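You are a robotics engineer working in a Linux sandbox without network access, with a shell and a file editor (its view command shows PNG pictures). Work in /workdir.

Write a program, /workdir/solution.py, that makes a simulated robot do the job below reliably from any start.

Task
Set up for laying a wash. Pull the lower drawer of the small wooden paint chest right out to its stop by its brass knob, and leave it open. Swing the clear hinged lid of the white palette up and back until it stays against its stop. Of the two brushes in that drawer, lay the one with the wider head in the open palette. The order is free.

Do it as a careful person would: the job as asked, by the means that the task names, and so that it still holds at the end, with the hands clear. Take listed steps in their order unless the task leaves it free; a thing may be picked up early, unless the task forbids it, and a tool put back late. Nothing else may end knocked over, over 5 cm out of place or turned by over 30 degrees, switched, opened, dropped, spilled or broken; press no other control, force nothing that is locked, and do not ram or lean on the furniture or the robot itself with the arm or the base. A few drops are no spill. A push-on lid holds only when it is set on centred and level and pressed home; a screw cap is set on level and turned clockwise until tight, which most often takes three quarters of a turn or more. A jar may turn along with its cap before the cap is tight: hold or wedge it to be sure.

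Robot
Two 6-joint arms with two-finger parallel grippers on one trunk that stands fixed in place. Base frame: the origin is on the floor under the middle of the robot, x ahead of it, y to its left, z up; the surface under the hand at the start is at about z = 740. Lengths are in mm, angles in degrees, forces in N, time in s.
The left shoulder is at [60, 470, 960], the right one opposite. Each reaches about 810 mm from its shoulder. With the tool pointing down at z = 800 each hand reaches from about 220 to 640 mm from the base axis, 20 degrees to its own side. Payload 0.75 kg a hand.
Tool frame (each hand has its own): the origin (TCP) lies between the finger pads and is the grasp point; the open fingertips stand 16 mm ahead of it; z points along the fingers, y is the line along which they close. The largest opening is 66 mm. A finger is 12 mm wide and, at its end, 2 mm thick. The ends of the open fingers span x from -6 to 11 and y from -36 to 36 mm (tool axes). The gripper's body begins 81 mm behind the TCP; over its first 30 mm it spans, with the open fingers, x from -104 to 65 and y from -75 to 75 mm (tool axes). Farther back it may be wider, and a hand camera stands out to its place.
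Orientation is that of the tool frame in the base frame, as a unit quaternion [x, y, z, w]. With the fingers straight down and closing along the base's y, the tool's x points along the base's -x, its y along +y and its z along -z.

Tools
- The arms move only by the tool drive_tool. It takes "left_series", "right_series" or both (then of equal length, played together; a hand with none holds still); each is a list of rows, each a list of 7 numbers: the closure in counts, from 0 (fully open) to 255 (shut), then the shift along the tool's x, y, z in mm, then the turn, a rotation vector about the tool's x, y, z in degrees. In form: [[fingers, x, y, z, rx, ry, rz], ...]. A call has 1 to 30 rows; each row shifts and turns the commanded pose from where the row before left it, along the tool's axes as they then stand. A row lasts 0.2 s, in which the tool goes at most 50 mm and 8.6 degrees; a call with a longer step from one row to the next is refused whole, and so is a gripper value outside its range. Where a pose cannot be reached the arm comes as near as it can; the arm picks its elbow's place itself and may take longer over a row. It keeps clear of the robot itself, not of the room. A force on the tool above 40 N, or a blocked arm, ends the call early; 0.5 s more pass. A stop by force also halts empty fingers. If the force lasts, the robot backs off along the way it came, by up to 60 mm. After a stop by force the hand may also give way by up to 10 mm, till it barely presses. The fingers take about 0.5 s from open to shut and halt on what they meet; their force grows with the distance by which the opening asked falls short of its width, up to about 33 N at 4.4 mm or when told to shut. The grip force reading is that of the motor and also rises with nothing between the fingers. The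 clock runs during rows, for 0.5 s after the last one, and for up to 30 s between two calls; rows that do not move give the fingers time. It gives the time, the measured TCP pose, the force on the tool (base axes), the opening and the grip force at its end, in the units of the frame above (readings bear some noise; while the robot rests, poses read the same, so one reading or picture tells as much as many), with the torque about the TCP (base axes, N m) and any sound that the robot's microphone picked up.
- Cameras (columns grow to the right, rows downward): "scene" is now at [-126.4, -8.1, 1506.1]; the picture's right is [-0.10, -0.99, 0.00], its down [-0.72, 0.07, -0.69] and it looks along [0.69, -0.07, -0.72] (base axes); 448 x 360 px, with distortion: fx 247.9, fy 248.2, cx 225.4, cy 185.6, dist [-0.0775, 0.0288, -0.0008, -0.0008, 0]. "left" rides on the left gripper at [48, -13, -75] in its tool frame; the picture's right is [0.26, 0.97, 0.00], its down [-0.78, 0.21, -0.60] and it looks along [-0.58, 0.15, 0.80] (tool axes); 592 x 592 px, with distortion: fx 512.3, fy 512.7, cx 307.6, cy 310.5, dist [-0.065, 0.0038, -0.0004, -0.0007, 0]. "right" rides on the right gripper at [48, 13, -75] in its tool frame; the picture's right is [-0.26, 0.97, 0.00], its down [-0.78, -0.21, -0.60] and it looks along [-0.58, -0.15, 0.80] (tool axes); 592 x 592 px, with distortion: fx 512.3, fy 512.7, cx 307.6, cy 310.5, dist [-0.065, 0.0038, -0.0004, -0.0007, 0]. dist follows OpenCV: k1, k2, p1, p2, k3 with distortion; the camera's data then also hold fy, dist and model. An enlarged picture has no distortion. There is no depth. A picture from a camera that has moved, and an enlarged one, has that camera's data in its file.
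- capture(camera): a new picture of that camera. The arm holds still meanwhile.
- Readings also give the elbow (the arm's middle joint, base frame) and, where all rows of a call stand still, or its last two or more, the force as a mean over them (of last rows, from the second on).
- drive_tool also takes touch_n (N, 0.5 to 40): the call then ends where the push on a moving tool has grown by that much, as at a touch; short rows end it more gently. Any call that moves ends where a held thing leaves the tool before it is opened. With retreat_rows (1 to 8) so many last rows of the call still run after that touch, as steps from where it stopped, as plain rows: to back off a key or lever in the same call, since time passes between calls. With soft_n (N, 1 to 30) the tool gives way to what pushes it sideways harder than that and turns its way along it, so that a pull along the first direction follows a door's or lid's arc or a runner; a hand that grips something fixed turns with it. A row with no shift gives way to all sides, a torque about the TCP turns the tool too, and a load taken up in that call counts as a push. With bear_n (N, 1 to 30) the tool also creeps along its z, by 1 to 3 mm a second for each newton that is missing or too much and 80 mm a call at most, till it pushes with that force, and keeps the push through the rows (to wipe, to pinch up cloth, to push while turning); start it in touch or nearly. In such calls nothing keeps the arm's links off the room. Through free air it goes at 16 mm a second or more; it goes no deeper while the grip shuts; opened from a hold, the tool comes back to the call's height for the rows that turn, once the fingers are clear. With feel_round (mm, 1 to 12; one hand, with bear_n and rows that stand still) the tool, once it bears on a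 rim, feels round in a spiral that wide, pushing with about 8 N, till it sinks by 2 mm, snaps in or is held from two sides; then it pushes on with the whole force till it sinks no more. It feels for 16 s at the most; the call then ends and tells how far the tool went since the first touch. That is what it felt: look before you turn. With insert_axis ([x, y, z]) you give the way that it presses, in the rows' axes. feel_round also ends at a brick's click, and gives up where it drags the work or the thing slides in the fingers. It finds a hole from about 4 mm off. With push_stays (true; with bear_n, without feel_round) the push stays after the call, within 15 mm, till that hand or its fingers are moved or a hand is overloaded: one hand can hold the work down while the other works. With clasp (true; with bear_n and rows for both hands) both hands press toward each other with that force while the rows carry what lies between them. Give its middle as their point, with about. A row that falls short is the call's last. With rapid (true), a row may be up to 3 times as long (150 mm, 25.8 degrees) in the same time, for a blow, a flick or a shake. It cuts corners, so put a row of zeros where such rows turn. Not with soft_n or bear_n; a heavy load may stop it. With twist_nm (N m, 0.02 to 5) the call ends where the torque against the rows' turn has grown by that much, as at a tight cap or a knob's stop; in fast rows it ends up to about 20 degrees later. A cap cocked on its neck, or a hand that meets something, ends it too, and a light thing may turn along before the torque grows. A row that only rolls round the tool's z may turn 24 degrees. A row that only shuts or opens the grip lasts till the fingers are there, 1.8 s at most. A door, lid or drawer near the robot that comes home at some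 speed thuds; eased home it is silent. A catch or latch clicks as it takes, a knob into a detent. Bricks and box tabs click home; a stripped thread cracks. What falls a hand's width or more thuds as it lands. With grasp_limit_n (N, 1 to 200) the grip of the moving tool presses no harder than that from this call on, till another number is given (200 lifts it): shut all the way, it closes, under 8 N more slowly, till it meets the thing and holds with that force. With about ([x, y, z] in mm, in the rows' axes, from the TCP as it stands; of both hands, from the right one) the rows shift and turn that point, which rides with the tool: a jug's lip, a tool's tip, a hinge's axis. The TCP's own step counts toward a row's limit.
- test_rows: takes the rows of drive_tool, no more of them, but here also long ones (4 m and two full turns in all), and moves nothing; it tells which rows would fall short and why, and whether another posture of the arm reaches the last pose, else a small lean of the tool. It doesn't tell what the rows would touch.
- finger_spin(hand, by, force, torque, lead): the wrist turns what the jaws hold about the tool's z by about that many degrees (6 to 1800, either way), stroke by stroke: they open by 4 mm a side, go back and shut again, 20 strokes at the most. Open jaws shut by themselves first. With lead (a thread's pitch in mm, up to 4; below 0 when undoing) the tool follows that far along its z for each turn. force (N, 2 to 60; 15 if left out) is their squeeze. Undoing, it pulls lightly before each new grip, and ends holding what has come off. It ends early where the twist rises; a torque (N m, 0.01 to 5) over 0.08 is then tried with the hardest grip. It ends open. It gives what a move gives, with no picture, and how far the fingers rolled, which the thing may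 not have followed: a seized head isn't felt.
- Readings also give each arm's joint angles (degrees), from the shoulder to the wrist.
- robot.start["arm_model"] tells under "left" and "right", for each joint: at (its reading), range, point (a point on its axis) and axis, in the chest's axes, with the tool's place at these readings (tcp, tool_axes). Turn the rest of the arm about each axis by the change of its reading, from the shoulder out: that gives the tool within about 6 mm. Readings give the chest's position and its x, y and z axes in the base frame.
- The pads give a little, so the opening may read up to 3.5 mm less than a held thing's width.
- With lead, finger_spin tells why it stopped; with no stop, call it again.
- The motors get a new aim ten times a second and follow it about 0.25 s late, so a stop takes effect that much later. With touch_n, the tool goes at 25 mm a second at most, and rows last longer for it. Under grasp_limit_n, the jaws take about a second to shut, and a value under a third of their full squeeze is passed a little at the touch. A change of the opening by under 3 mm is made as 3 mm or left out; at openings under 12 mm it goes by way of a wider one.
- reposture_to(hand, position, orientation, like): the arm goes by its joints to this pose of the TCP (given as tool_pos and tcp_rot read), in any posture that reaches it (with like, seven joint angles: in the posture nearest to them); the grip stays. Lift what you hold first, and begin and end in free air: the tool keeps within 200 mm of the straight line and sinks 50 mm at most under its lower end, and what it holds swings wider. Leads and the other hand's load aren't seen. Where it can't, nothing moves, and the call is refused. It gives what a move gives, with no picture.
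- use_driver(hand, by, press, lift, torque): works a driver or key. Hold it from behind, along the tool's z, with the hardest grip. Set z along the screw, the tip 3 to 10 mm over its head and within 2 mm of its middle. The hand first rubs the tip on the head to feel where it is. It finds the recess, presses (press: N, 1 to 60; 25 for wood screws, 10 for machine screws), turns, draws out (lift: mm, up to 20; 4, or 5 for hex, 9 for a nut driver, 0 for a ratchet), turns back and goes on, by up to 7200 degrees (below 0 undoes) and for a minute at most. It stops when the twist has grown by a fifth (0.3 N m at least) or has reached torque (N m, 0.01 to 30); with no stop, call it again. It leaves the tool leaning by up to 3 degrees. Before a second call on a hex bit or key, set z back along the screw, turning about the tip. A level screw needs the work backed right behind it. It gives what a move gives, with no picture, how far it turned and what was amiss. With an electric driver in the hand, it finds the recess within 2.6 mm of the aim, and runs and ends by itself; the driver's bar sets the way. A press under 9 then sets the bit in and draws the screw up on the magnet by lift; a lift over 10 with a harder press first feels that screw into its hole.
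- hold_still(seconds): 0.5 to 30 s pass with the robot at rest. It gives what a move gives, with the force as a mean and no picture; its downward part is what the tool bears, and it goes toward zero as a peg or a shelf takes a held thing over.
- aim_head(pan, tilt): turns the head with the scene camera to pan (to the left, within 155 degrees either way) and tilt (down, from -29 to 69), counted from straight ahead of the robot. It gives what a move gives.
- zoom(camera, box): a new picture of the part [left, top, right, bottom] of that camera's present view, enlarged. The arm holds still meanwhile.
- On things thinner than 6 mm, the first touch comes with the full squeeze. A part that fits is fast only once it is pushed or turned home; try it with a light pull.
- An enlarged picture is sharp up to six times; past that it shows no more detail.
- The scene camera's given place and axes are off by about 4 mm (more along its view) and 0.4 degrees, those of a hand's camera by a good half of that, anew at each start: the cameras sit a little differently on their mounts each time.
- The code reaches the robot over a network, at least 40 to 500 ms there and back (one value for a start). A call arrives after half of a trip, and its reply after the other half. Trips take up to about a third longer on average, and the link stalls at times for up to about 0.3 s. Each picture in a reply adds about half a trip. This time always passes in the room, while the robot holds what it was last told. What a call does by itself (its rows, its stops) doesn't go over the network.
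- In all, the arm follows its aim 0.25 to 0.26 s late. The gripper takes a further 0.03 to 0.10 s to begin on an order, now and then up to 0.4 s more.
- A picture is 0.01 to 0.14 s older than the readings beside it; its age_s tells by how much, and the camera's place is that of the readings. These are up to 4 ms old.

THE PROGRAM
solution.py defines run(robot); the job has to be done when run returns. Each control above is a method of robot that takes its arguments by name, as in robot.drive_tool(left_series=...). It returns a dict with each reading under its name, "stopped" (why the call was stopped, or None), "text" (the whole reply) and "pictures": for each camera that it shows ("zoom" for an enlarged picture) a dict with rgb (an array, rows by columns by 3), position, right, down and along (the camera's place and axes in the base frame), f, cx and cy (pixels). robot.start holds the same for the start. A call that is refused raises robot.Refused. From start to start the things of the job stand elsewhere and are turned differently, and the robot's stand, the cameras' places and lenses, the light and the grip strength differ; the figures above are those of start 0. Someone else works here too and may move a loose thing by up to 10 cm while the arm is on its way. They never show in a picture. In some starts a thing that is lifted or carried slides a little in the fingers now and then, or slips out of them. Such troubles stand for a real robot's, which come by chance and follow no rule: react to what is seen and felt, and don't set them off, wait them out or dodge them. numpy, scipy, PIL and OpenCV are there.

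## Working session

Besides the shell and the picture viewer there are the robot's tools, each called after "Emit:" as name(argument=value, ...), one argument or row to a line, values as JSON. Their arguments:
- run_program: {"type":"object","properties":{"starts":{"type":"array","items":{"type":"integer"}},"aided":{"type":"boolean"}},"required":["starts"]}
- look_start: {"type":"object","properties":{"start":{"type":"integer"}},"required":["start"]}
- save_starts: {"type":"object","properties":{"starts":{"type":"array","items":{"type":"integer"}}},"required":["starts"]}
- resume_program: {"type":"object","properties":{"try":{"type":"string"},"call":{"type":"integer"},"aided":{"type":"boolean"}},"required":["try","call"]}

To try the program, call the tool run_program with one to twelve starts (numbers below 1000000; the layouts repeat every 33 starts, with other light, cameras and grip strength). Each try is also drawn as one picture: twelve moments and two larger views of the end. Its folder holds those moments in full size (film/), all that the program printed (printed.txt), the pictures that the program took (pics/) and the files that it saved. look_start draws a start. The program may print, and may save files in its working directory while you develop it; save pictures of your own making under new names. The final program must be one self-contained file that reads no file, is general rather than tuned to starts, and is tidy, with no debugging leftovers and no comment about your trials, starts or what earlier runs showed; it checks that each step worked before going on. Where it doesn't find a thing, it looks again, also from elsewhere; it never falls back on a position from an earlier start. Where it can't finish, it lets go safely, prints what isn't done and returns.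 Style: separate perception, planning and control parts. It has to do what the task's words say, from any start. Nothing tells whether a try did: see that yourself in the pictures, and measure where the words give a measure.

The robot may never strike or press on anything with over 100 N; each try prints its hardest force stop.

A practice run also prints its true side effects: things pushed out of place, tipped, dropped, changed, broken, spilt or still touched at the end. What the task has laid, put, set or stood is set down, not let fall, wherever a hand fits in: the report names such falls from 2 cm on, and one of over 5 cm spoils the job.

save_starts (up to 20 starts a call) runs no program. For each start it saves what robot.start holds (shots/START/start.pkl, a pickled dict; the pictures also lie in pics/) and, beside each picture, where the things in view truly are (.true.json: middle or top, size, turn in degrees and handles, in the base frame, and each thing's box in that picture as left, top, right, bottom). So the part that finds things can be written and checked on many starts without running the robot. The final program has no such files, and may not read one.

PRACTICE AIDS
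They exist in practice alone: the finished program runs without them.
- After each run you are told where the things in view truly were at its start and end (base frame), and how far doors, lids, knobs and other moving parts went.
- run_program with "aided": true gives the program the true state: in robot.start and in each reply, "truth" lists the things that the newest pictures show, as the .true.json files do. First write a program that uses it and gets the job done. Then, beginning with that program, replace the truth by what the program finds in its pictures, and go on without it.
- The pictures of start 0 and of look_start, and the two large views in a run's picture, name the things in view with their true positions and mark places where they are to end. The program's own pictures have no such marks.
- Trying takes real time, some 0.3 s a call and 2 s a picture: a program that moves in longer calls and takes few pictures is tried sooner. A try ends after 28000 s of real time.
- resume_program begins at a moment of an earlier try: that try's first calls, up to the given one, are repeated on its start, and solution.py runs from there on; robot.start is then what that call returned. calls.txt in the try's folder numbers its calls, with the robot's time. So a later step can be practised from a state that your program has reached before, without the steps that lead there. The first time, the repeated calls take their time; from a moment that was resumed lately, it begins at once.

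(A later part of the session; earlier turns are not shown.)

```bash
cd /workdir; sed -n 1,330p src/2_planning.py
```

```text
# ======================================================================================
# Planning: from poses to joint paths
# ======================================================================================

# ---- what is in the way ----

Box = namedtuple("Box", "frame low high")
Move = namedtuple("Move", "name joints score")
FAR = 3000.0
NO_LOAD = np.zeros((0, 3))
ROOM = [Box(pose(), (-FAR, -FAR, 0), (FAR, FAR, TABLE_Z))]
TABLE_EDGE = flat_pose(0, 0, -4.6) @ shift(-416 * X)
DECK = Box(pose(), (-FAR, -620, 795), (177, 620, 835))
TRUNK = [DECK, Box(pose(), (-FAR, -130, 0), (-30, 130, 1700)),
         *(Box(shift([60, 470 * side, 0]), (-150, -90, 800), (90, 90, 930)) for side in SIDES.values())]


def lid_frame(palette, angle):
    return palette @ turned_about(HINGE, spin(Y, -np.asarray(angle, float)))


def lid_angle_at(palette, tool):
    """The angle of a lid that passes between the fingers."""
    x, _, z = place(np.linalg.inv(palette), tool[:3, 3]) - HINGE
    return np.degrees(np.arctan2(z, x) - np.arcsin((np.mean(LID_Z) - HINGE[2]) / np.hypot(x, z)))


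def palette_boxes(palette, angle):
    """The tray's walls with its narrow side well, and the lid with its tab."""
    (x, y), lid = TRAY_HALF, lid_frame(palette, angle)
    return [Box(palette, (x - 4, -y, 0), (x, y, TRAY_TOP)), Box(palette, (-x, -y, 0), (4 - x, y, TRAY_TOP)),
            Box(palette, (-x, DIVIDER_Y - 2, 0), (x, y, TRAY_TOP)), Box(palette, (-x, -y, 0), (x, 4 - y, TRAY_TOP)),
            Box(lid, (*-LID_HALF, LID_Z[0]), (*LID_HALF, LID_Z[1])), Box(lid, (x, -30, 778), (TAB_X, 30, 782))]


def outline(palette):
    """The shut lid with its tab, which covers all of the palette."""
    return palette_boxes(palette, 0)[-2:]


def chest_boxes(chest):
    """The chest with its upper knob, and the things that lie and stand behind and beside it."""
    return [Box(chest, (CHEST_FRONT, -197, 0), (270, 197, BOARD_Z)),
            Box(chest, (3, -197, BOARD_Z - 8), (270, 197, BOARD_Z + 2)),
            Box(chest, (-10, -11, UPPER_KNOB_Z - 11), (CHEST_FRONT, 11, UPPER_KNOB_Z + 11)),
            Box(chest, (60, -FAR, 0), (FAR, -197, 1000)),
            Box(chest, (85, 197, 0), (FAR, FAR, 800)),
            Box(chest, (200, -FAR, 0), (FAR, FAR, FAR))]


def drawer_boxes(chest, travel):
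    frame = chest @ shift(points(-np.asarray(travel, float), 0, 0))
    return [Box(frame, (CHEST_FRONT, -186, 0), (CHEST_FRONT + 12, 186, 813)),
            Box(frame, (CHEST_FRONT, 170, 0), (200, 186, 810)),
            Box(frame, (CHEST_FRONT, -186, 0), (200, -170, 810)),
            Box(frame, (-10, -11, KNOB_Z - 11), (CHEST_FRONT, 11, KNOB_Z + 11))]


def furniture(chest, travel):
    return [*TRUNK, *chest_boxes(chest), *drawer_boxes(chest, travel)]


def arm_boxes(model, joints):
    tool, elbow, wrist = model.links(joints)
    boxes = [Box(tool, (-28, -58, -70), (28, 58, TIP)), Box(tool, (-25, -77, -112), (66, 77, -70)),
             Box(tool, (-108, -45, -240), (45, 45, -77))]
    for a, b in ((model.shoulder, elbow), (elbow, wrist)):
        rot = tool_rot(azimuth(b - a), -np.degrees(np.arcsin(unit(b - a)[2])))
        boxes.append(Box(pose(rot, a), (-55, -45, -30), (55, 45, norm(b - a) + 30)))
    return boxes


def finger_points(opening, backs=(0, 6, 14, 24, 36, 50, 70, 90)):
    """Points on the four long edges of both fingers (2 x n x 3, tool frame); the first four are the tip's."""
    back, edge, outer = grid(backs, (-1, 1), (0, 1))
    finger = points(edge * np.minimum(6 + 0.4 * back, 28),
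                    opening / 2 + outer * np.minimum(2 + 0.46 * back, 26), TIP - back)
    return np.array([finger * [1, -1, 1], finger])


BODY = np.array([*((x, y, -95, 17) for x in (-6, 22) for y in (-60, -30, 0, 30, 60)),
                 (52, -13, -84, 14), (52, 13, -84, 14), (-80, 0, -105, 28), (-80, 0, -135, 28), (-45, 0, -125, 28),
                 (0, 0, -130, 38), (0, 0, -165, 40), (0, 0, -200, 42)], float)


def gaps(spots, boxes):
    """The distance of each spot from the nearest box; below zero inside one."""
    least = np.full(spots.shape[:-1], FAR)
    for frame, low, high in boxes:
        local = (spots - frame[..., None, :3, 3]) @ frame[..., :3, :3]
        out = np.maximum(np.subtract(low, local), np.subtract(local, high))
        least = np.minimum(least, norm(np.maximum(out, 0)) + np.minimum(out.max(-1), 0))
    return least


def carried(tool, local):
    return local @ np.swapaxes(tool[..., :3, :3], -1, -2) + tool[..., None, :3, 3]


def clearance(model, joints, opening, boxes, work=(), load=NO_LOAD):
    """How far an arm and its load stay from the boxes; from the work, only the fingers need not."""
    tool, elbow, wrist = model.links(joints)
    along = np.linspace(0, 0.85, 6)[:, None]
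    body = np.concatenate([carried(tool, BODY[:, :3]), elbow[..., None, :] + along * (wrist - elbow)[..., None, :]], -2)
    radii = np.r_[BODY[:, 3], [40.0] * len(along)]
    fingers = carried(tool, np.vstack([*finger_points(opening), load]))
    return np.minimum((gaps(body, [*boxes, *work]) - radii).min(-1), gaps(fingers, boxes).min(-1))


def rate_paths(model, tools, opening, boxes, work=(), cost=0.0, force=0.0):
    """Joint paths for candidate tool paths (k x n x 4 x 4), in both bends of the wrist, and a score for each:
    roomy and relaxed is high, impossible is minus infinity. The harder an arm is to push, the more its elbow
    should be bent: in a stretched arm, friction takes the force reading to the limit."""
    bent = np.interp(force, (20, 36), (58, 90))
    joints = np.concatenate([model.solve(tools, bend) for bend in (1, -1)])
    spare = np.minimum(joints - JOINT_LOW, JOINT_HIGH - joints).min((1, 2))
    jumps = abs(np.diff(joints, axis=1, prepend=joints[:, :1])).max((1, 2))
    straight = abs(joints[..., 4]).min(1)
    able = np.flatnonzero((spare > 5) & (jumps < 50) & (straight > 10))
    score = np.full(len(joints), -np.inf)
    if len(able):
        room = clearance(model, joints[able], opening, boxes, work).min(1)
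        elbow = joints[able, :, 2].min(1)
        strain = (np.interp(elbow, (0, bent - 10, bent), (bent - 10, 3, 0)) + 1.5 * np.maximum(46 - elbow, 0)
                  + np.maximum(25 - straight[able], 0) / 2 + abs(joints[able][..., [3, 5]]).max(1).sum(-1) * 0.02)
        price = np.tile(np.broadcast_to(cost, len(tools)), 2)[able]
        score[able] = np.where(room > 3, np.minimum(room, 25) - strain - price, -np.inf)
    return joints, score


def best_path(model, tools, *conditions, **more):
    joints, score = rate_paths(model, tools, *conditions, **more)
    return Move(model.name, joints[score.argmax()], score.max())


def displaced(model, move, by):
    """The same move for a thing that has turned out to lie a little elsewhere."""
    joints = model.solve(shift(by) @ model.tool(move.joints), np.sign(move.joints[0, 4]))
    if np.isnan(joints).any():
        raise Trouble(f"the {model.name} arm does not reach that far")
    return move._replace(joints=joints)


def at(moves, stage):
    return {move.name: move.joints[stage] for move in moves}


def ends_of(paths):
    return {name: np.atleast_2d(path)[-1] for name, path in paths.items()}


def score_of(move):
    return move.score


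def total(moves):
    return sum(map(score_of, moves))


def shortfall(moves):
    return sum(min(move.score - 18, 0) for move in moves)


# ---- through free air ----

def plan_transit(model, start, goal, opening, boxes, load=NO_LOAD):
    """Joint waypoints to a goal that keep clear of the boxes. Detours grow from both ends until two of them meet."""
    weight = np.array([1, 1, 0.8, 0.3, 0.4, 0.2])
    ends = np.array([start, goal])
    tight = clearance(model, ends, opening, boxes, load=load) - 2

    def free(a, b):
        joints = np.linspace(a, b, int(norm((b - a) * weight) / 1.5) + 2)
        need = np.minimum((tight + 0.8 * norm((joints[:, None] - ends) * weight)).min(1), 30)
        return all((clearance(model, joints[::n], opening, boxes, load=load) >= need[::n]).all() for n in (6, 1))

    def shortened(route):
        while len(route) > 1:
            route = route[next(i for i in range(len(route) - 1, 0, -1) if i == 1 or free(route[0], route[i])):]
            yield route[0]

    if free(start, goal):
        return [goal]
    chance = np.random.default_rng(0)
    outward, inward = [[start]], [[goal]]
    for reach, tree in itertools.product(np.tile(np.linspace(0.15, 1.0, 150), 8), (outward, inward)):
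        stem = tree[chance.integers(len(tree))][:chance.integers(1, 4)]
        step = reach * (chance.normal(size=6) * [12, 10, 15, 25, 25, 15] + [0, -25, 8, 0, 0, 0])
        twig = np.clip(stem[-1] + step, JOINT_LOW + 15, JOINT_HIGH - 15)
        if free(stem[-1], twig):
            tree.append([*stem, twig])
            if free(outward[-1][-1], inward[-1][-1]):
                return list(shortened(outward[-1] + inward[-1][::-1]))
    raise Trouble(f"the {model.name} arm finds no free way")


def plan_escape(model, joints, opening, boxes):
    """A short way back and up for a hand that is close to something."""
    if clearance(model, joints, opening, boxes) < 20:
        for back, up in ((60, 40), (30, 60), (0, 70), (60, 0), (25, 25)):
            backed = model.tool(joints) @ shift(points(0, 0, [-back / 2, -back, -back]))
            path = model.solve(shift(points(0, 0, [0, 0, up])) @ backed, np.sign(joints[4]))
            room = clearance(model, np.vstack([joints, path]), opening, boxes)
            if abs(path - joints).max() < 45 and room.min() > min(room[0], 8) - 4:
                return path
    return joints


def parked(model):
    return model.solve(pose(tool_rot(0, 90), [300, 640 * SIDES[model.name], 1080]), 1)


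def plan_looks(model, target, distance, boxes, count):
    """Joints from which the hand camera sees a target: the easiest, then those most unlike the ones before."""
    heading, dip, roll = grid(np.arange(-60, 61, 20), np.arange(30, 131, 20), np.arange(-180, 180, 45))
    rot = tool_rot(azimuth(target - model.shoulder) + heading, dip, roll)
    rot = rot[(rot @ model.gaze)[:, 2] < -0.6]
    tools = pose(rot, target - rot @ (model.lens + distance * model.gaze))[:, None]
    joints, score = rate_paths(model, tools, FULL_OPENING, boxes)
    good = np.argsort(-score)[:(score > score.max() - 6).sum()]
    joints = joints[good, 0]
    joints = joints[clearance(model, joints, FULL_OPENING, boxes) > 45]
    chosen = list(joints[:1])
    while 0 < len(chosen) < min(count, len(joints)):
        chosen.append(joints[norm((joints[:, None] - chosen) * [2, 2, 2, 1, 1, 0.7]).min(1).argmax()])
    return chosen


def through(*stretches):
    """Candidate tool paths (k x n x 4 x 4) from single poses and from stretches of poses."""
    return np.concatenate([s if s.ndim == 4 else s[:, None] for s in stretches], 1)


# ---- holds on the palette ----

def hands_along(models, palette, side):
    """The arms for a front corner of the palette and for the rear corner across from it."""
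    diagonal = palette[:3, :3] @ points(TRAY_HALF[0], side * TRAY_HALF[1], 0)
    return sorted(models.values(), key=lambda model: -model.shoulder @ diagonal)


def plan_fork(model, corner, way, boxes, force=0.0):
    """A steep hand takes a corner of the lid between its open fingers and stays with it along the palette's way.
    The path runs: above, off, on at each pose of the way, off, above."""
    out = unit(points(*corner, 0))
    dip, roll, lean, gap = grid((55, 70, 80, 92, 104, 116), (0, 180), (0, -18, 18), (26, 18))
    spot = points(*(corner * LID_HALF), LID_Z[1] - 3) - out * (FULL_OPENING / 2 + 3)
    on = (pose(spin(out, lean) @ tool_rot(azimuth(-out), dip, roll), spot)
          @ shift(points(16 * np.cos(np.radians(roll)), 0, 25 - TIP)))
    off = shift(gap[:, None] * out - lean[:, None] / 3 * np.cross(Z, out)) @ on
    above = shift(70 * Z) @ off
    tools = through(way[0] @ above, way[0] @ off, way @ on[:, None], way[-1] @ off, way[-1] @ above)
    cost = abs(dip - 70) * (0.3 if corner[0] > 0 else 0.15) + abs(lean) * 0.2 + (26 - gap) * 0.6
    return best_path(model, tools, FULL_OPENING, boxes, ROOM, cost, force)


def plan_drag(model, way, boxes):
    """One hand pinches the lid's tab, which is nearly as wide as the jaws open: one finger goes ahead and sets itself
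    against the tab's side. The path runs: above, off, beside, against, on at each pose of the way, off, above."""
    dip, roll, side = grid((66, 54, 42, 30), (0, 180), (1, -1))
    tab, aside = points(TAB_X - 6, 0, LID_Z[0] + 5), points(0, side, 0)
    on = pose(tool_rot(180, dip, roll), tab) @ shift((7 - TIP) * Z)
    askew = turned_about(tab + aside * FULL_OPENING / 2, spin(Z, 15 * side)) @ on
    entry = [shift(out * X + by * aside + up * Z) @ askew
             for out, by, up in ((25, 9, 80), (25, 9, 5), (0, 9, 0), (0, -5, 0))]
    tools = through(way[0] @ through(*entry, shift(-3 * aside) @ on), way[1:] @ on[:, None],
                    way[-1] @ shift(points(25, 0, [10, 80])) @ on[:, None])
    return best_path(model, tools, FULL_OPENING, boxes, ROOM, 18 + 0.1 * abs(dip - 54))


def plan_shove(models, start, goal, boxes):
    """Both hands slide the palette, held by two opposite corners; where that is awkward, one drags it by the tab."""
    way = blend(start, goal, 4)
    options = [[plan_fork(model, sign * np.array([1, side]), way, boxes)
                for sign, model in zip((1, -1), hands_along(models, way[1], side))] for side in (1, -1)]
    return max(max(options, key=total), *([plan_drag(model, way, boxes)] for model in models.values()), key=shortfall)


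def plan_nudge(models, palette, home, boxes):
    """One hand pushes a corner of the palette along its diagonal and toward its place; None where none can."""
    moves = []
    for corner, model in itertools.product(grid((1, -1), (1, -1)).T, models.values()):
        inward = palette[:3, :3] @ -unit(points(*(corner * LID_HALF), 0))
        gain = inward @ (home - palette)[:3, 3]
        move = plan_fork(model, corner, blend(palette, shift(gain * inward) @ palette, 4), boxes)
        if gain > 15 and move.score > -np.inf:
            moves.append(move._replace(score=move.score + gain))
    return max(moves, key=score_of, default=None)


def plan_tow(models, start, goal, boxes):
    """One hand slides the open palette, pinched by a wall. The path runs: above, on at each pose of the way, above."""
    walls = np.concatenate([flat_pose(RIM_HALF[0], np.array([-90, 0, 80]), 90),
                            flat_pose(*grid((0, 60), (RIM_HALF[1], -RIM_HALF[1])), 0)])
    wall, tilt, flip = grid(range(len(walls)), (0, -20, 20, -40, 40), (0, 180))
    on = walls[wall.astype(int)] @ pose(tool_rot(0, 90 + tilt, flip), (TRAY_TOP - 16) * Z) @ shift(-TIP * Z)
    way = np.array([start, *blend(start, goal, 4), goal])
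    tools = shift(points(0, 0, [70, 0, 0, 0, 0, 70])) @ way @ on[:, None]
    work = [*ROOM, *palette_boxes(way, LID_STOP)]
    return max((best_path(model, tools, BRUSH_OPENING, boxes, work, 0.15 * abs(tilt)) for model in models.values()),
               key=score_of)


def plan_pry(models, palette, boxes, force):
    """The lid's catch is stronger than the tray is heavy, and only the pads grip the tray. So one open hand takes
    a front corner, holds the side wall down with one pad and rolls until its other finger has raised the lid's edge.
    The other hand backs the opposite corner. The paths run: above, off, on (through the roll), off, above."""
    toe, dips, rolls = 21.0, np.array([36.0, 39, 42]), np.linspace(9, 26.5 + 0.22 * force, 4)
    work = [*ROOM, *palette_boxes(palette, 0)]
    options = []
    for side in (1, -1):
        front, rear = hands_along(models, palette, side)
        rot = spin(X, -side * rolls) @ tool_rot(180 + side * toe, dips[:, None])
        pad, lifter = points(0, -side * FULL_OPENING / 2, TIP), points(-6, side * FULL_OPENING / 2, TIP)
        spot = points(TRAY_HALF[0] - 1 - (rot[:, :1] @ (lifter - pad))[..., 0], side * TRAY_HALF[1], TABLE_Z + 12)
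        on = pose(rot, spot) @ shift(-pad)
        off, above = shift([15, 15 * side, 2]), shift([28, 28 * side, 70])
        tools = through(above @ on[:, 0], off @ on[:, 0], on, off @ on[:, -1], above @ on[:, -1])
        options.append([best_path(front, palette @ tools, FULL_OPENING, boxes, work, (dips - 48) * 2, force),
                        plan_fork(rear, -np.array([1, side]), np.array([palette] * len(rolls)), boxes, force)])
    return max(options, key=total)


# ---- the lid and the drawer ----

def plan_stretch(model, palette, first, last, boxes):
    """Open jaws straddle the lid's edge from one angle to another: one finger lifts the lid, the other eases it down
    beyond its balance. The path runs: four poses that lead in, seven along the arc, and out."""
    edges = np.array([(TAB_X, 0, 0), *((LID_HALF[0], side * 125, 0) for side in (1, -1)),
                      *((80, side * LID_HALF[1], 90 * side) for side in (1, -1))])
```

```bash
cd /workdir; sed -n 331,660p src/2_planning.py
```

```text
    edge, roll, skew, tilt, end_skew, end_tilt = grid(range(len(edges)), (90, -90), (0, -30, 30),
                                                      (0, 30) if first else (10,), (0, -35, 35), (-40, -15, 10))
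    rim = flat_pose(*edges[edge.astype(int)].T)
    angles = np.r_[first, np.linspace(first + 15, last, 6)] if first else np.linspace(20, last, 7)
    rot = (spin(Y, -np.linspace(tilt, end_tilt, 7).T)
           @ tool_rot(180 + np.linspace(skew, end_skew, 7).T, 0, roll[:, None]))
    lower_tip = shift(points(0, np.sign(roll) * FULL_OPENING / 2, -TIP))
    brink = 6 * np.sin(np.radians(abs(skew))) - 11 * (edge == 0)
    bearing = pose(rot, points(brink - 1, 0, LID_Z[0])[:, None]) @ shift(13 * Z) @ lower_tip[:, None]
    balanced = np.clip((angles - 55) / 25, first > 0, 1)[:, None, None]
    shallow = (edges[edge.astype(int), 2] != 0) & (not first)
    hold = bearing + balanced * (pose(rot, points(np.where(shallow, -4, -22), 0, np.mean(LID_Z))[:, None]) - bearing)
    arc = lid_frame(pose(), angles) @ rim[:, None] @ hold
    if first:
        lead = [arc[:, 0] @ shift(-back * Z) for back in (80, 60, 40, 20)]
    else:
        rot = spin(Y, -17) @ tool_rot(180 + skew, 0, roll)
        lead = [rim @ pose(rot, points(brink + out, 0, z)) @ lower_tip
                for out, z in ((45, 835), (26, 768), (-1, 776), (-9, 793))]
    tools = palette @ through(*lead, arc, arc[:, -1] @ shift(-70 * Z))
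    work = [*ROOM, *palette_boxes(palette, np.r_[[first] * 4, angles, last])]
    cost = (5 * (edge > 0) * (not first) + 0.08 * (abs(skew) + abs(end_tilt)) + 0.04 * abs(end_skew - skew)
            + shallow * ((10 - end_tilt) / 10) ** 2 - 18)
    return best_path(model, tools, FULL_OPENING, boxes, work, cost)


def plan_swing(models, palette, boxes):
    """One stretch if an arm can follow the lid all the way; else one arm hands the lid over to the other."""
    options = [[plan_stretch(model, palette, 0, LID_STOP, boxes)] for model in models.values()]
    for angle, (lifter, taker) in itertools.product((55, 35), itertools.permutations(models.values())):
        if max(map(shortfall, options)) > -8:
            break
        lift = plan_stretch(lifter, palette, 0, angle, boxes)
        if lift.score > -np.inf:
            held = [box for joints in lift.joints[-2:] for box in arm_boxes(lifter, joints)]
            options.append([lift, plan_stretch(taker, palette, angle, LID_STOP, [*boxes, *held])])
    return max(options, key=lambda moves: shortfall(moves) - 4 * len(moves))


def plan_tip_back(models, palette, boxes):
    """The jaws go in under a lid that stands about upright, and the back of a finger pushes it over."""
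    return max((plan_stretch(model, palette, 45, LID_UPRIGHT, boxes) for model in models.values()), key=score_of)


KNOB_OPENING = 44.0
PULLS = np.r_[0, 25, 70, 115, DRAWER_TRAVEL + np.arange(0, 21, 4)]


def plan_pull(models, chest, travel, boxes):
    """The path runs: off the knob, on it through the pulls that are still to be made, and up."""
    heading, dip = grid((0, -10, 10), (28, 36, 44, 52))
    travels = np.maximum(PULLS, travel)
    on = pose(tool_rot(heading, dip)[:, None], points(-travels, 0, KNOB_Z + 2.5))
    tools = chest @ through(on[:, 0] @ shift(-60 * Z), on, shift([-15, 0, 50]) @ on[:, -1])
    work = [*ROOM, *chest_boxes(chest), *drawer_boxes(chest, np.r_[travel, travels, DRAWER_TRAVEL])]
    cost = abs(heading) * 0.4 + (dip - 28) * 0.25 - 8
    return max((best_path(model, tools, KNOB_OPENING, boxes, work, cost) for model in models.values()), key=score_of)


def plan_opening(models, palette, chest):
    """Whether the drawer had better be pulled before the lid is swung, and the moves for both."""
    options = []
    for travel, angle in ((0, LID_STOP), (DRAWER_TRAVEL, 0)):
        moves = [plan_pull(models, chest, 0, [*TRUNK, *palette_boxes(palette, angle)])]
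        if moves[0].score > -np.inf:
            moves += plan_swing(models, palette, furniture(chest, travel))
        options.append((travel > 0, moves))
        if shortfall(moves) > -4 or separation(outline(palette), open_drawer(chest)) < 6:
            break
    return max(options, key=lambda option: shortfall(option[1]))


# ---- where the palette should lie ----

FARTHEST_SHIFT = 48.5
FARTHEST_TURN = 28.0


class Impasse(Trouble):
    """As things lie, there is no way to open the palette."""


def open_drawer(chest):
    front, *_, knob = drawer_boxes(chest, DRAWER_TRAVEL + 4)
    return [front._replace(high=(200, *front.high[1:])), knob]


def separation(these, those):
    """How far two sets of upright boxes lie apart, seen from above; below zero where they overlap."""
    def beyond(a, b):
        corners = carried(np.linalg.inv(a.frame) @ b.frame, grid(*zip(b.low, b.high)).T[::2])[..., :2]
        return np.maximum(corners.min(-2) - a.high[:2], a.low[:2] - corners.max(-2)).max(-1)
    return np.min([np.maximum(beyond(a, b), beyond(b, a)) for a in these for b in those], 0)


def room_to_open(places, chest):
    """The room that a palette has for swinging its lid back and for standing beside the open drawer."""
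    def behind(box):
        lean, height = np.radians(LID_STOP - 90), min(box.high[2] - HINGE[2], 2 * LID_HALF[0])
        reach = (LID_Z[1] - HINGE[2]) / np.cos(lean) + height * np.tan(lean)
        return separation([Box(places, (HINGE[0] - reach, -LID_HALF[1], 0), (HINGE[0], LID_HALF[1], 0))], [box])

    fixed, drawer = [DECK, *chest_boxes(chest)], open_drawer(chest)
    trays = Box(places, (*-TRAY_HALF, 0), (*TRAY_HALF, 0))
    beside_drawer = np.min([separation([trays], drawer), *map(behind, drawer)], 0)
    return np.min([separation(outline(places), fixed), *map(behind, fixed), beside_drawer + 5], 0)


def places_around(frame, reach, step, turns):
    ticks = step * np.arange(-(reach // step), reach // step + 1)
    x, y, turn = grid(ticks, ticks, turns)
    return (shift(points(x, y, 0)) @ frame @ flat_pose(0, 0, turn))[np.hypot(x, y) <= reach]


def supported(places, home, chest):
    """Whether places lie well within the table's front edge, or no nearer to it than the palette was."""
    def depth(frames):
        return place(np.linalg.inv(chest @ TABLE_EDGE), frames[..., :3, 3])[..., 0]
    return depth(places) >= min(depth(home), 95) - 8


def best_place(models, places, bonus, merit, boxes):
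    """The place that is best for the next steps, counting the effort and the risk of getting there; or None.
    The first place is where the palette lies now."""
    palette, away = places[0], np.arange(len(places)) > 0
    distance, turn = apart(places, palette)
    bonus = bonus - distance * 0.04 - turn * 0.06 - 6 * away
    hope = bonus + np.where(away, shortfall(plan_shove(models, palette, palette, boxes)), FAR)
    best, most = None, -np.inf
    for tried in range(150):
        i = hope.argmax()
        if hope[i] <= most + 4 + 0.2 * tried:
            break
        hope[mismatch(places, places[i]) < 20 if i else 0] = -np.inf
        worth = bonus[i] + (shortfall(plan_shove(models, palette, places[i], boxes)) if i else 0)
        for moves in merit(places[i]) if worth > most else ():
            worth += shortfall(moves)
            if worth <= most:
                break
        if worth > most:
            best, most = places[i], worth
    return best


def open_places(palette, anchor, home, chest):
    """The palette's present place and those around an anchor, and how well it would stand open at each."""
    places = np.concatenate([[palette], places_around(anchor, FARTHEST_SHIFT - 1, 4, np.arange(-26, 27, 2))])
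    distance, turn = apart(places, anchor)[0], apart(places, home)[1]
    room = room_to_open(places, chest)
    bonus = (np.interp(room, (-8, 8, 20), (-27, 8, 20)) - np.maximum(turn - 23, 0) * 0.7
             - np.interp(distance, (30, 40, 44, FARTHEST_SHIFT), (0, 3, 8, 24)))
    allowed = (room > -8) & (distance < FARTHEST_SHIFT) & (turn < FARTHEST_TURN) & supported(places, home, chest)
    return places, np.where(allowed, bonus, -np.inf)


def plan_open_place(models, palette, home, chest, boxes):
    """Where the palette is to end: with room for its lid and the drawer, and near its own place.
    One that already lies farther off and cannot be taken back shut is opened about there."""
    def merit(spot):
        yield plan_opening(models, spot, chest)[1]

    if separation(outline(palette), [DECK]) < -25:
        raise Impasse("the palette is wedged under the robot's deck")
    for anchor in (home, palette) if apart(palette, home)[0] > FARTHEST_SHIFT else (home,):
        spot = best_place(models, *open_places(palette, anchor, home, chest), merit, boxes)
        if spot is not None:
            return spot
    raise Impasse("the palette has no room to stand open beside the open drawer within 5 cm of its place")


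def has_strayed(palette, home):
    return np.greater(apart(palette, home), (FARTHEST_SHIFT, FARTHEST_TURN + 1)).any()


def plan_return(models, palette, home, chest, boxes):
    places, bonus = open_places(palette, home, home, chest)
    return plan_tow(models, palette, places[(bonus - 0.1 * mismatch(places, palette)).argmax()], boxes)


def plan_pry_place(models, palette, end, chest, boxes, force):
    """Where the catch is to be undone; if it can be, where the palette is or where it is to end."""
    def merit(spot):
        yield plan_pry(models, spot, boxes, force)
        if mismatch(spot, end) > 0:
            yield plan_shove(models, spot, end, boxes)

    places = np.concatenate([[palette, end], places_around(palette, 115, 35, np.arange(-48, 49, 12))])
    room = separation(outline(places), boxes)
    allowed = (room >= min(room[0], 15)) & supported(places, palette, chest)
    spot = best_place(models, places, np.where(allowed, -4.0 * (mismatch(places, end) > 0), -np.inf), merit, boxes)
    if spot is None:
        raise Impasse("the hands cannot get at the palette's corners")
    return spot


# ---- the brush ----

BRUSH_OPENING = 24.0
BRUSH_OUTLINE = np.vstack([points(np.linspace(-HANDLE_HALF, HANDLE_HALF, 7), 0, 0),
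                           points(*grid((HANDLE_HALF + 30, BRUSH_END), (-WIDE_HEAD / 2, WIDE_HEAD / 2)), 0)])
BALANCE = 38.0
EASY_SCORE = 8.0


def floor_at(spot, palette, chest):
    in_tray, in_chest = (place(np.linalg.inv(frame), spot)[:2] for frame in (palette, chest))
    if (abs(in_tray) < TRAY_HALF).all():
        return TRAY_FLOOR
    return DRAWER_FLOOR if in_chest[0] > CHEST_FRONT - DRAWER_TRAVEL and abs(in_chest[1]) < 180 else TABLE_Z


def lies_in_tray(brush, palette):
    ends = place(np.linalg.inv(palette) @ brush, points([-50, 50], 0, 0))
    return (abs(ends[:, :2]) < TRAY_HALF).all()


def holds_brush(width):
    return 2.5 < width < 2 * HANDLE_RADIUS + 5


def station_of(grip):
    return place(grip, (TIP - HANDLE_RADIUS) * Z)[..., 0]


def has_slid(before, now):
    """Whether two grips differ by enough to make another hand miss the handle."""
    stations = points([BALANCE - 32, BALANCE + 32], 0, 0)
    return (abs(place(before @ np.linalg.inv(now), stations) - stations) > [14, 8, 8]).any()


def brush_grips(station):
    """Tool poses in the brush frame that pinch the handle there, with the fingertips down at the floor."""
    tilt, lean, flip = grid(np.arange(-36, 37, 12), np.arange(-28, 29, 4), (0, 180))
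    rot = spin(X, lean) @ tool_rot(0, 90 + tilt, flip)
    return pose(rot, points(station, 0, 5 * np.sin(np.radians(abs(tilt))) - HANDLE_RADIUS)) @ shift(-TIP * Z)


def descents(tools):
    return shift(points(0, 0, [90, 55, 25, 0])) @ tools.reshape(-1, 1, 4, 4)


def rate_grips(model, brush, grips, boxes):
    """A score for each grip on a brush that lies there."""
    score = rate_paths(model, descents(brush @ grips), BRUSH_OPENING, boxes, ROOM)[1]
    return score.reshape(2, -1).max(0) - abs(grips[:, :2, 2]) @ [2, 4]


def tray_places(palette, boxes):
    """Places for the brush on the tray's floor, and what each costs for being near a wall or off the middle."""
    x, turn, end = grid((0, -25, 25, -50, 50), np.arange(-45, 46, 15), (90, -90))
    places = palette @ pose(spin(Z, turn + end), points(x, (DIVIDER_Y - TRAY_HALF[1]) / 2, TRAY_FLOOR + HANDLE_RADIUS))
    places = places @ shift((HANDLE_HALF - BRUSH_END) / 2 * X)
    room = gaps(carried(places, BRUSH_OUTLINE), boxes).min(-1)
    return places[room > 16], (abs(x) * 0.1 + np.maximum(28 - room, 0) * 0.4)[room > 16]


def table_places(chest, boxes):
    x, y, turn = grid((150, 250), np.arange(-200, 701, 100), np.arange(0, 360, 45))
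    places = chest @ TABLE_EDGE @ pose(spin(Z, turn), points(x, y, TABLE_Z + HANDLE_RADIUS))
    return places, np.where(gaps(carried(places, BRUSH_OUTLINE), boxes).min(-1) > 30, 0, np.inf)


def rate_laying(model, grips, palette, boxes):
    return np.max([rate_grips(model, spot, grips, boxes) - cost for spot, cost in zip(*tray_places(palette, boxes))], 0)


def plan_pick(models, brush, palette, boxes):
    """The grip, as near the brush's balance as may be, and the way down to it.
    A grip that also serves to lay the brush in the tray is preferred."""
    for aside in (0, 15, -15, 30, -30, -50):
        grips = brush_grips(BALANCE + aside)
        options = []
        for model in models.values():
            score = rate_grips(model, brush, grips, boxes)
            able = score > -np.inf
            if able.any():
                score[able] += 0.15 * np.clip(rate_laying(model, grips[able], palette, boxes), 0, 20)
                options.append((score.max(), grips[score.argmax()], model))
        if options:
            _, grip, model = max(options, key=lambda option: option[0])
            return grip, best_path(model, descents(brush @ grip), BRUSH_OPENING, boxes, ROOM)
    raise Trouble("no hand can get at the brush")


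def plan_lay(model, grip, palette, boxes):
    places, cost = tray_places(palette, boxes)
    return best_path(model, descents(places @ grip), BRUSH_OPENING, boxes, ROOM, cost)


def plan_put_aside(model, grip, chest, boxes):
    places, cost = table_places(chest, boxes)
    return best_path(model, descents(places @ grip), BRUSH_OPENING, boxes, ROOM, cost)


def fingers_apart(a, b):
    """How far the fingers at tool pose b stay beside or ahead of those at a, when both pinch the handle."""
    spots = carried(np.linalg.inv(a) @ b, np.vstack(finger_points(2 * HANDLE_RADIUS)))
    back = TIP - spots[..., 2]
    return np.maximum(abs(spots[..., 0]) - 6 - 0.4 * back, -back).min(-1)


def plan_meeting(giver, grip, taker, palette, eye, boxes):
    """The hands face each other where the eye sees the handle's slant, and the taker pinches it beside the giver's
    fingers. Gives the taker's grip and both moves; the paths run: off, on."""
    held = station_of(grip)
    grips = np.concatenate([brush_grips(min(held + aside, HANDLE_HALF - 6)) for aside in (-32, 32, -48)])
    opposed = pose(spin(X, 180)) @ grips @ shift(6 * Z)
    room = np.minimum(fingers_apart(grip, opposed), fingers_apart(opposed, grip))
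    safety = 3 * np.minimum(room, 8) - 0.3 * abs(station_of(grips) - 20)
    best = (rate_laying(taker, grips, palette, boxes) + safety).argmax()
    x, z, heading, roll = grid((330, 420), (900, 980, 1060, 1140), (0, -25, 25), np.arange(0, 360, 30))
    brushes = pose(tool_rot(90 * SIDES[giver.name] + heading, 0, roll), points(x, 0, z))
    boxes = [*boxes, *ROOM]
    facing = abs(((brushes @ grip)[:, :3, 1] * unit(eye - brushes[:, :3, 3])).sum(-1))
    cost = np.where(gaps(carried(brushes, BRUSH_OUTLINE), boxes).min(-1) > 40,
                    (z - 900) * 0.02 + np.interp(facing, (0.4, 0.75), (10, 0)), np.inf)
    rated = [rate_paths(model, through(brushes @ hold @ shift(-70 * Z), brushes @ hold), KNOB_OPENING, boxes, cost=cost)
             for model, hold in ((giver, grip), (taker, opposed[best]))]
    i = sum(score.reshape(2, -1).max(0) for _, score in rated).argmax()
    note("meeting", held, place(grips[best], TIP * Z)[0], room[best], facing[i], z[i], heading[i], roll[i])
    return grips[best], [max((Move(model.name, joints[k], score[k]) for k in (i, i + len(brushes))), key=score_of)
                         for model, (joints, score) in zip((giver, taker), rated)]
```

```bash
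cd /workdir; cat src/3_control.py; cat dev/t_over.py; cat /tmp/over_old.txt
```

```text
# ======================================================================================
# Control: from joint paths to rows, and the taking of pictures
# ======================================================================================

STIFFNESS = np.array([150.0, 265, 265, 100, 130, 17]) * 1000 * np.radians(1) ** 2
BLOCKED = 18.0
STRETCHED = 58.0


class Slip(Trouble):
    """A move ended because something came out from between the fingers."""


class Overload(Trouble):
    """A move ended because the force on a hand passed the robot's limit."""


class Arm:
    """One soft arm. To be at its aim, it is commanded beyond it by what its weight,
    the friction in its joints and the force that it is to exert take away."""

    def __init__(self, name, reading):
        self.name = name
        self.nominal = self.model = ArmModel(name)
        self.take(reading)
        self.opening = self.width
        self.aim, self.sense, self.push = self.joints, np.zeros(6), np.zeros(3)

    def take(self, reading):
        coarse = np.delete(reading[f"{self.name}_joint angles"], 2)
        tool = pose(Rotation.from_quat(reading[f"{self.name}_tcp_rot"]).as_matrix(), reading[f"{self.name}_tool_pos"])
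        fine = self.nominal.solve(tool, 1 if coarse[4] > 0 else -1)
        self.joints = fine if abs(fine - coarse).max() < 0.5 else coarse
        self.width = reading[f"{self.name}_gripper_width"]

    @property
    def tool(self):
        return self.model.tool(self.joints)

    def folds(self, goal):
        """Whether the arm is stretched, and is to bend on its way to a goal."""
        return self.joints[2] < min(STRETCHED, goal[2] - 3)

    def command(self):
        lean, elbow = np.radians(self.aim[1:3])
        upper, fore = 0.2 * np.cos(lean) + np.sin(lean), np.sin(lean + elbow)
        sag = np.array([0, upper + 0.75 * fore, 0.45 * fore, 0, 0, 0])
        friction = np.array([0.12, 0.1 + abs(0.45 * upper + 0.72 * fore), 0.1 + 0.5 * abs(fore), 0.1, 0.2, 0.1])
        give = self.nominal.levers(self.aim) @ self.push / STIFFNESS
        return self.nominal.tool(self.aim - sag + self.sense * friction + give)

    def step(self, aim, push, relax=False):
        """Moves the aim on, and gives the commanded poses before and after."""
        before = self.command()
        self.sense = np.zeros(6) if relax else np.clip(self.sense + (aim - self.aim) / 0.06, -1, 1)
        self.aim, self.push = aim, push
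        return before, self.command()

    def rows(self, before, after, count):
        poses = blend(before, after, count + 1)
        closure = float(np.clip(255 * (1 - self.opening / FULL_OPENING), 0, 255))
        return [[closure, *(a[:3, :3].T @ (b - a)[:3, 3]).tolist(), *turn_between(a, b).tolist()]
                for a, b in zip(poses, poses[1:])]


class Motion:
    """Drives both arms."""

    def __init__(self, robot):
        self.robot = robot
        self.arms = {name: Arm(name, robot.start) for name in SIDES}

    def _send(self, steps):
        series = {name: [] for name in steps[0]}
        for step in steps:
            count = int(max(max(norm((b - a)[:3, 3]) / 45, norm(turn_between(a, b)) / 8) for a, b in step.values())) + 1
            for name, (a, b) in step.items():
                series[name] += self.arms[name].rows(a, b, count)
        for first in range(0, max(map(len, series.values())), 30):
            reply = self.robot.drive_tool(**{f"{name}_series": rows[first:first + 30] for name, rows in series.items()})
            self.reply = reply
            for arm in self.arms.values():
                arm.take(reply)
            if reply["stopped"]:
                for arm in map(self.arms.get, series):
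                    arm.aim, arm.sense, arm.push = arm.joints, np.array([0, 1.0, 1, 0, 0, 0]), np.zeros(3)
                why = reply["stopped"]
                raise (Slip if "left the tool" in why else Overload if "force" in why else Trouble)(why)

    def follow(self, paths, pace, push=None):
        """Runs one or both arms through equally many joint waypoints, at about pace mm a row, easing in and out.
        With push (a force for each arm) they are in touch with something and build that force up on the way."""
        arms = [self.arms[name] for name in paths]
        knots = [np.vstack([arm.aim, paths[arm.name]]) for arm in arms]
        forces = [(arm.push, push[arm.name] if push else np.zeros(3)) for arm in arms]
        lengths = np.max([norm(np.diff(k, axis=0) * [9, 10, 8, 4, 5, 4]) for k in knots], 0) + 0.01
        marks = np.r_[0, np.cumsum(lengths)] / lengths.sum()
        count = int((lengths.sum() + max(norm(b - a) for a, b in forces)) / pace) + 3
        calls = count // 22 + 1
        ramp = np.linspace(0, 1, count // calls + 2)[1:]
        for call in range(calls):
            steps = [{arm.name: arm.step(np.array([np.interp(t, marks, column) for column in k.T]), a + (b - a) * t)
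                      for arm, k, (a, b) in zip(arms, knots, forces)}
                     for t in (call + ramp * ramp * (3 - 2 * ramp)) / calls]
            if call == calls - 1:
                steps += [{arm.name: arm.step(arm.aim, arm.push, relax) for arm in arms}
                          for relax in (False, False, False, not push)]
            self._send(steps)
        if not push:
            for arm in arms:
                arm.aim = arm.joints

    def fold(self, arm, goal):
        """Draws a stretched arm in by short moves, as a stop undoes most of the move that it ends."""
        for _ in range(25):
            if arm.folds(goal):
                with contextlib.suppress(Overload):
                    self.follow({arm.name: arm.joints + (goal - arm.joints) * 3 / (goal - arm.joints)[2]}, 8)
                note("fold", arm.joints, self.reply["stopped"] is not None)

    def travel(self, paths, pace):
        """Follows paths through free air. While a stretched arm folds, friction alone can read as an overload."""
        try:
            self.follow(paths, pace)
        except Overload:
            goals = ends_of(paths)
            if not any(self.arms[name].folds(goal) for name, goal in goals.items()):
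                raise
            for name, goal in goals.items():
                self.fold(self.arms[name], goal)
            self.follow(goals, pace)

    def arrive(self, paths, pace=12, within=1.2):
        """Follows paths through free air and corrects the end until the fingertips are there."""
        goals = ends_of(paths)
        for _ in range(4):
            with contextlib.suppress(Slip):
                self.travel(paths, pace)
            misses = {name: norm(self.miss(name, goal)) for name, goal in goals.items()}
            note("miss", *misses.values(), within)
            if max(misses.values()) > within + BLOCKED:
                raise Trouble("a hand is held up on its way")
            paths = {name: goals[name] for name in goals if misses[name] > within}
            if not paths:
                break

    def rest(self, name):
        """Ends an arm's push and leaves it to the friction in its joints."""
        arm = self.arms[name]
        self._send([{name: arm.step(arm.aim, np.zeros(3), relax=True)}])

    def miss(self, name, goal):
        arm = self.arms[name]
        return place(arm.tool, TIP * Z) - place(arm.model.tool(goal), TIP * Z)

    def jaws(self, name, opening):
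        arm = self.arms[name]
        if abs(arm.opening - opening) > 1:
            arm.opening = opening
            self._send([{name: arm.step(arm.aim, arm.push)}] * 3)
        return arm.width


class Eyes:
    """Takes the pictures."""

    def __init__(self, robot):
        self.robot = robot
        self.wide = View(robot.start["pictures"]["scene"])

    def turn(self, pan, tilt):
        self.robot.aim_head(pan=float(pan), tilt=float(tilt))

    def overview(self):
        self.wide = self.picture("scene")
        return self.wide

    def close_up(self, frame, low, high):
        corners = place(frame, grid(*zip(low, high)).T)
        return View(self.robot.zoom(camera="scene", box=self.wide.box_around(corners))["pictures"]["zoom"])

    def picture(self, camera):
        return View(self.robot.capture(camera=camera)["pictures"][camera])

    def from_hand(self, arm):
        """A hand camera's picture, with the camera where it truly is."""
        view = self.picture(arm.name)
        view.pose = arm.tool @ arm.model.mount @ np.linalg.inv(arm.nominal.tool(arm.joints)) @ view.pose
        return view
from t_job import *
f0=FMotion.follow
def f1(s,paths,*a,**k):
    j=W.job
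    for n,p in paths.items():
        arm=s.arms[n]
        if arm is j.holder:
            who=[f.name for f in traceback.extract_stack() if f.filename.endswith('lib.py') and f.name in('pick','hand_over','move_brush','put_aside','park')][-1]
            q=np.vstack([arm.joints,p]);q=np.concatenate([np.linspace(a,b,20) for a,b in zip(q,q[1:])])
            c=place(np.linalg.inv(j.chest@TABLE_EDGE)@arm.model.tool(q)@np.linalg.inv(j.grip),[BALANCE,0,0])
            W.pts.setdefault(who,[]).append(c)
    f0(s,paths,*a,**k)
FMotion.follow=FMotion.arrive=FMotion.travel=f1
def two(a):
    W.pts={};r=one(a);o=r[:5]+(' Done ' if 'Done.' in r and 'TROUBLE' not in r else r)+r.split()[-2]
    for k,v in W.pts.items():
        c=np.concatenate(v)
        if k!='pick': o+=' | %s x%.0f y%.0f..%.0f z%.0f end(%.0f,%.0f,%.0f) len%.0f'%(k[:4],c[:,0].min(),c[:,1].min(),c[:,1].max(),c[:,2].max(),*c[-1],norm(np.diff(c,axis=0)).sum())
    return o
if __name__=='__main__':
    from multiprocessing import Pool
    K=int(os.environ.get("K",1));K0=int(os.environ.get("K0",0))
    for r in Pool(2).imap(two,[(s,k) for s in [int(a) for a in sys.argv[1:]] or [i for i in range(33) if i not in(6,8)] for k in range(K0,K0+K)]): print(r,flush=True)
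 0/0  Done 10s | move x112 y-20..252 z1099 end(113,244,750) len896
 1/0  Done 27s | hand x77 y27..282 z1052 end(170,282,980) len697 | move x165 y246..402 z996 end(214,402,750) len549
 2/0  Done 21s | hand x26 y-39..243 z957 end(26,243,900) len589 | move x30 y231..393 z986 end(117,393,750) len565
 3/0  Done 25s | hand x93 y-42..227 z944 end(93,227,900) len543 | move x96 y221..440 z991 end(165,439,750) len594
 4/0  Done 54s | move x111 y-28..328 z870 end(112,327,750) len551
 5/0  Done 30s | hand x178 y-48..267 z960 end(238,267,881) len565 | move x185 y262..467 z881 end(226,467,750) len336
 7/0  Done 33s | hand x-13 y-33..215 z1129 end(43,215,961) len1012 | move x22 y210..355 z962 end(154,355,750) len358
 9/0  Done 7s | move x170 y-32..359 z1023 end(195,328,750) len921
10/0  Done 4s | move x118 y-13..273 z906 end(119,250,750) len544
11/0  Done 25s | hand x-23 y-43..235 z958 end(-13,235,900) len689 | move x-13 y227..454 z987 end(176,453,750) len640
12/0  Done 22s | hand x98 y-66..287 z940 end(98,287,900) len569 | move x102 y282..465 z988 end(178,465,750) len577
13/0  Done 20s | hand x206 y52..199 z1045 end(235,192,900) len687 | move x188 y177..322 z969 end(188,322,750) len666
14/0  Done 17s | hand x188 y-26..292 z1013 end(194,292,947) len591 | move x195 y283..382 z948 end(222,381,750) len366
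15/0  Done 21s | hand x86 y-48..203 z956 end(148,203,881) len649 | move x145 y173..421 z922 end(160,421,750) len600
16/0  Done 9s | move x122 y-79..303 z872 end(122,303,750) len579
17/0  Done 23s | move x88 y-95..398 z945 end(146,391,750) len887
18/0  Done 18s | hand x130 y-12..308 z983 end(130,308,933) len526 | move x132 y288..381 z974 end(254,381,750) len404
19/0  Done 7s | move x189 y-23..307 z870 end(190,307,750) len490
20/0  Done 29s | hand x145 y-1..228 z1002 end(150,228,900) len829 | move x144 y208..424 z935 end(146,423,750) len660
21/0  Done 13s | move x167 y-25..207 z875 end(168,207,750) len423
22/0  Done 7s | move x117 y-26..257 z871 end(118,257,750) len485
23/0  Done 6s | move x171 y-13..284 z878 end(203,266,750) len524
24/0  Done 33s | hand x51 y-41..236 z972 end(51,236,881) len706 | move x56 y232..427 z1009 end(146,427,750) len611
25/0  Done 5s | move x145 y-25..196 z871 end(146,196,750) len430
26/0  Done 11s | move x92 y-26..231 z869 end(94,231,750) len477
27/0  Done 24s | hand x183 y7..227 z945 end(183,227,900) len455 | move x187 y222..465 z948 end(190,463,750) len483
28/0  Done 25s | hand x52 y-49..184 z952 end(52,184,881) len672 | move x55 y177..381 z973 end(148,381,750) len584
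29/0  Done 24s | hand x79 y-30..237 z963 end(112,237,900) len656 | move x109 y218..410 z899 end(203,408,750) len635
30/0  Done 9s | move x162 y-24..301 z869 end(162,301,750) len494
31/0  Done 15s | hand x21 y-73..235 z1027 end(57,235,900) len932 | move x52 y204..394 z917 end(221,392,750) len614
32/0  Done 30s | hand x-4 y-62..216 z1052 end(44,216,961) len753 | move x33 y210..355 z962 end(198,355,750) len378
```

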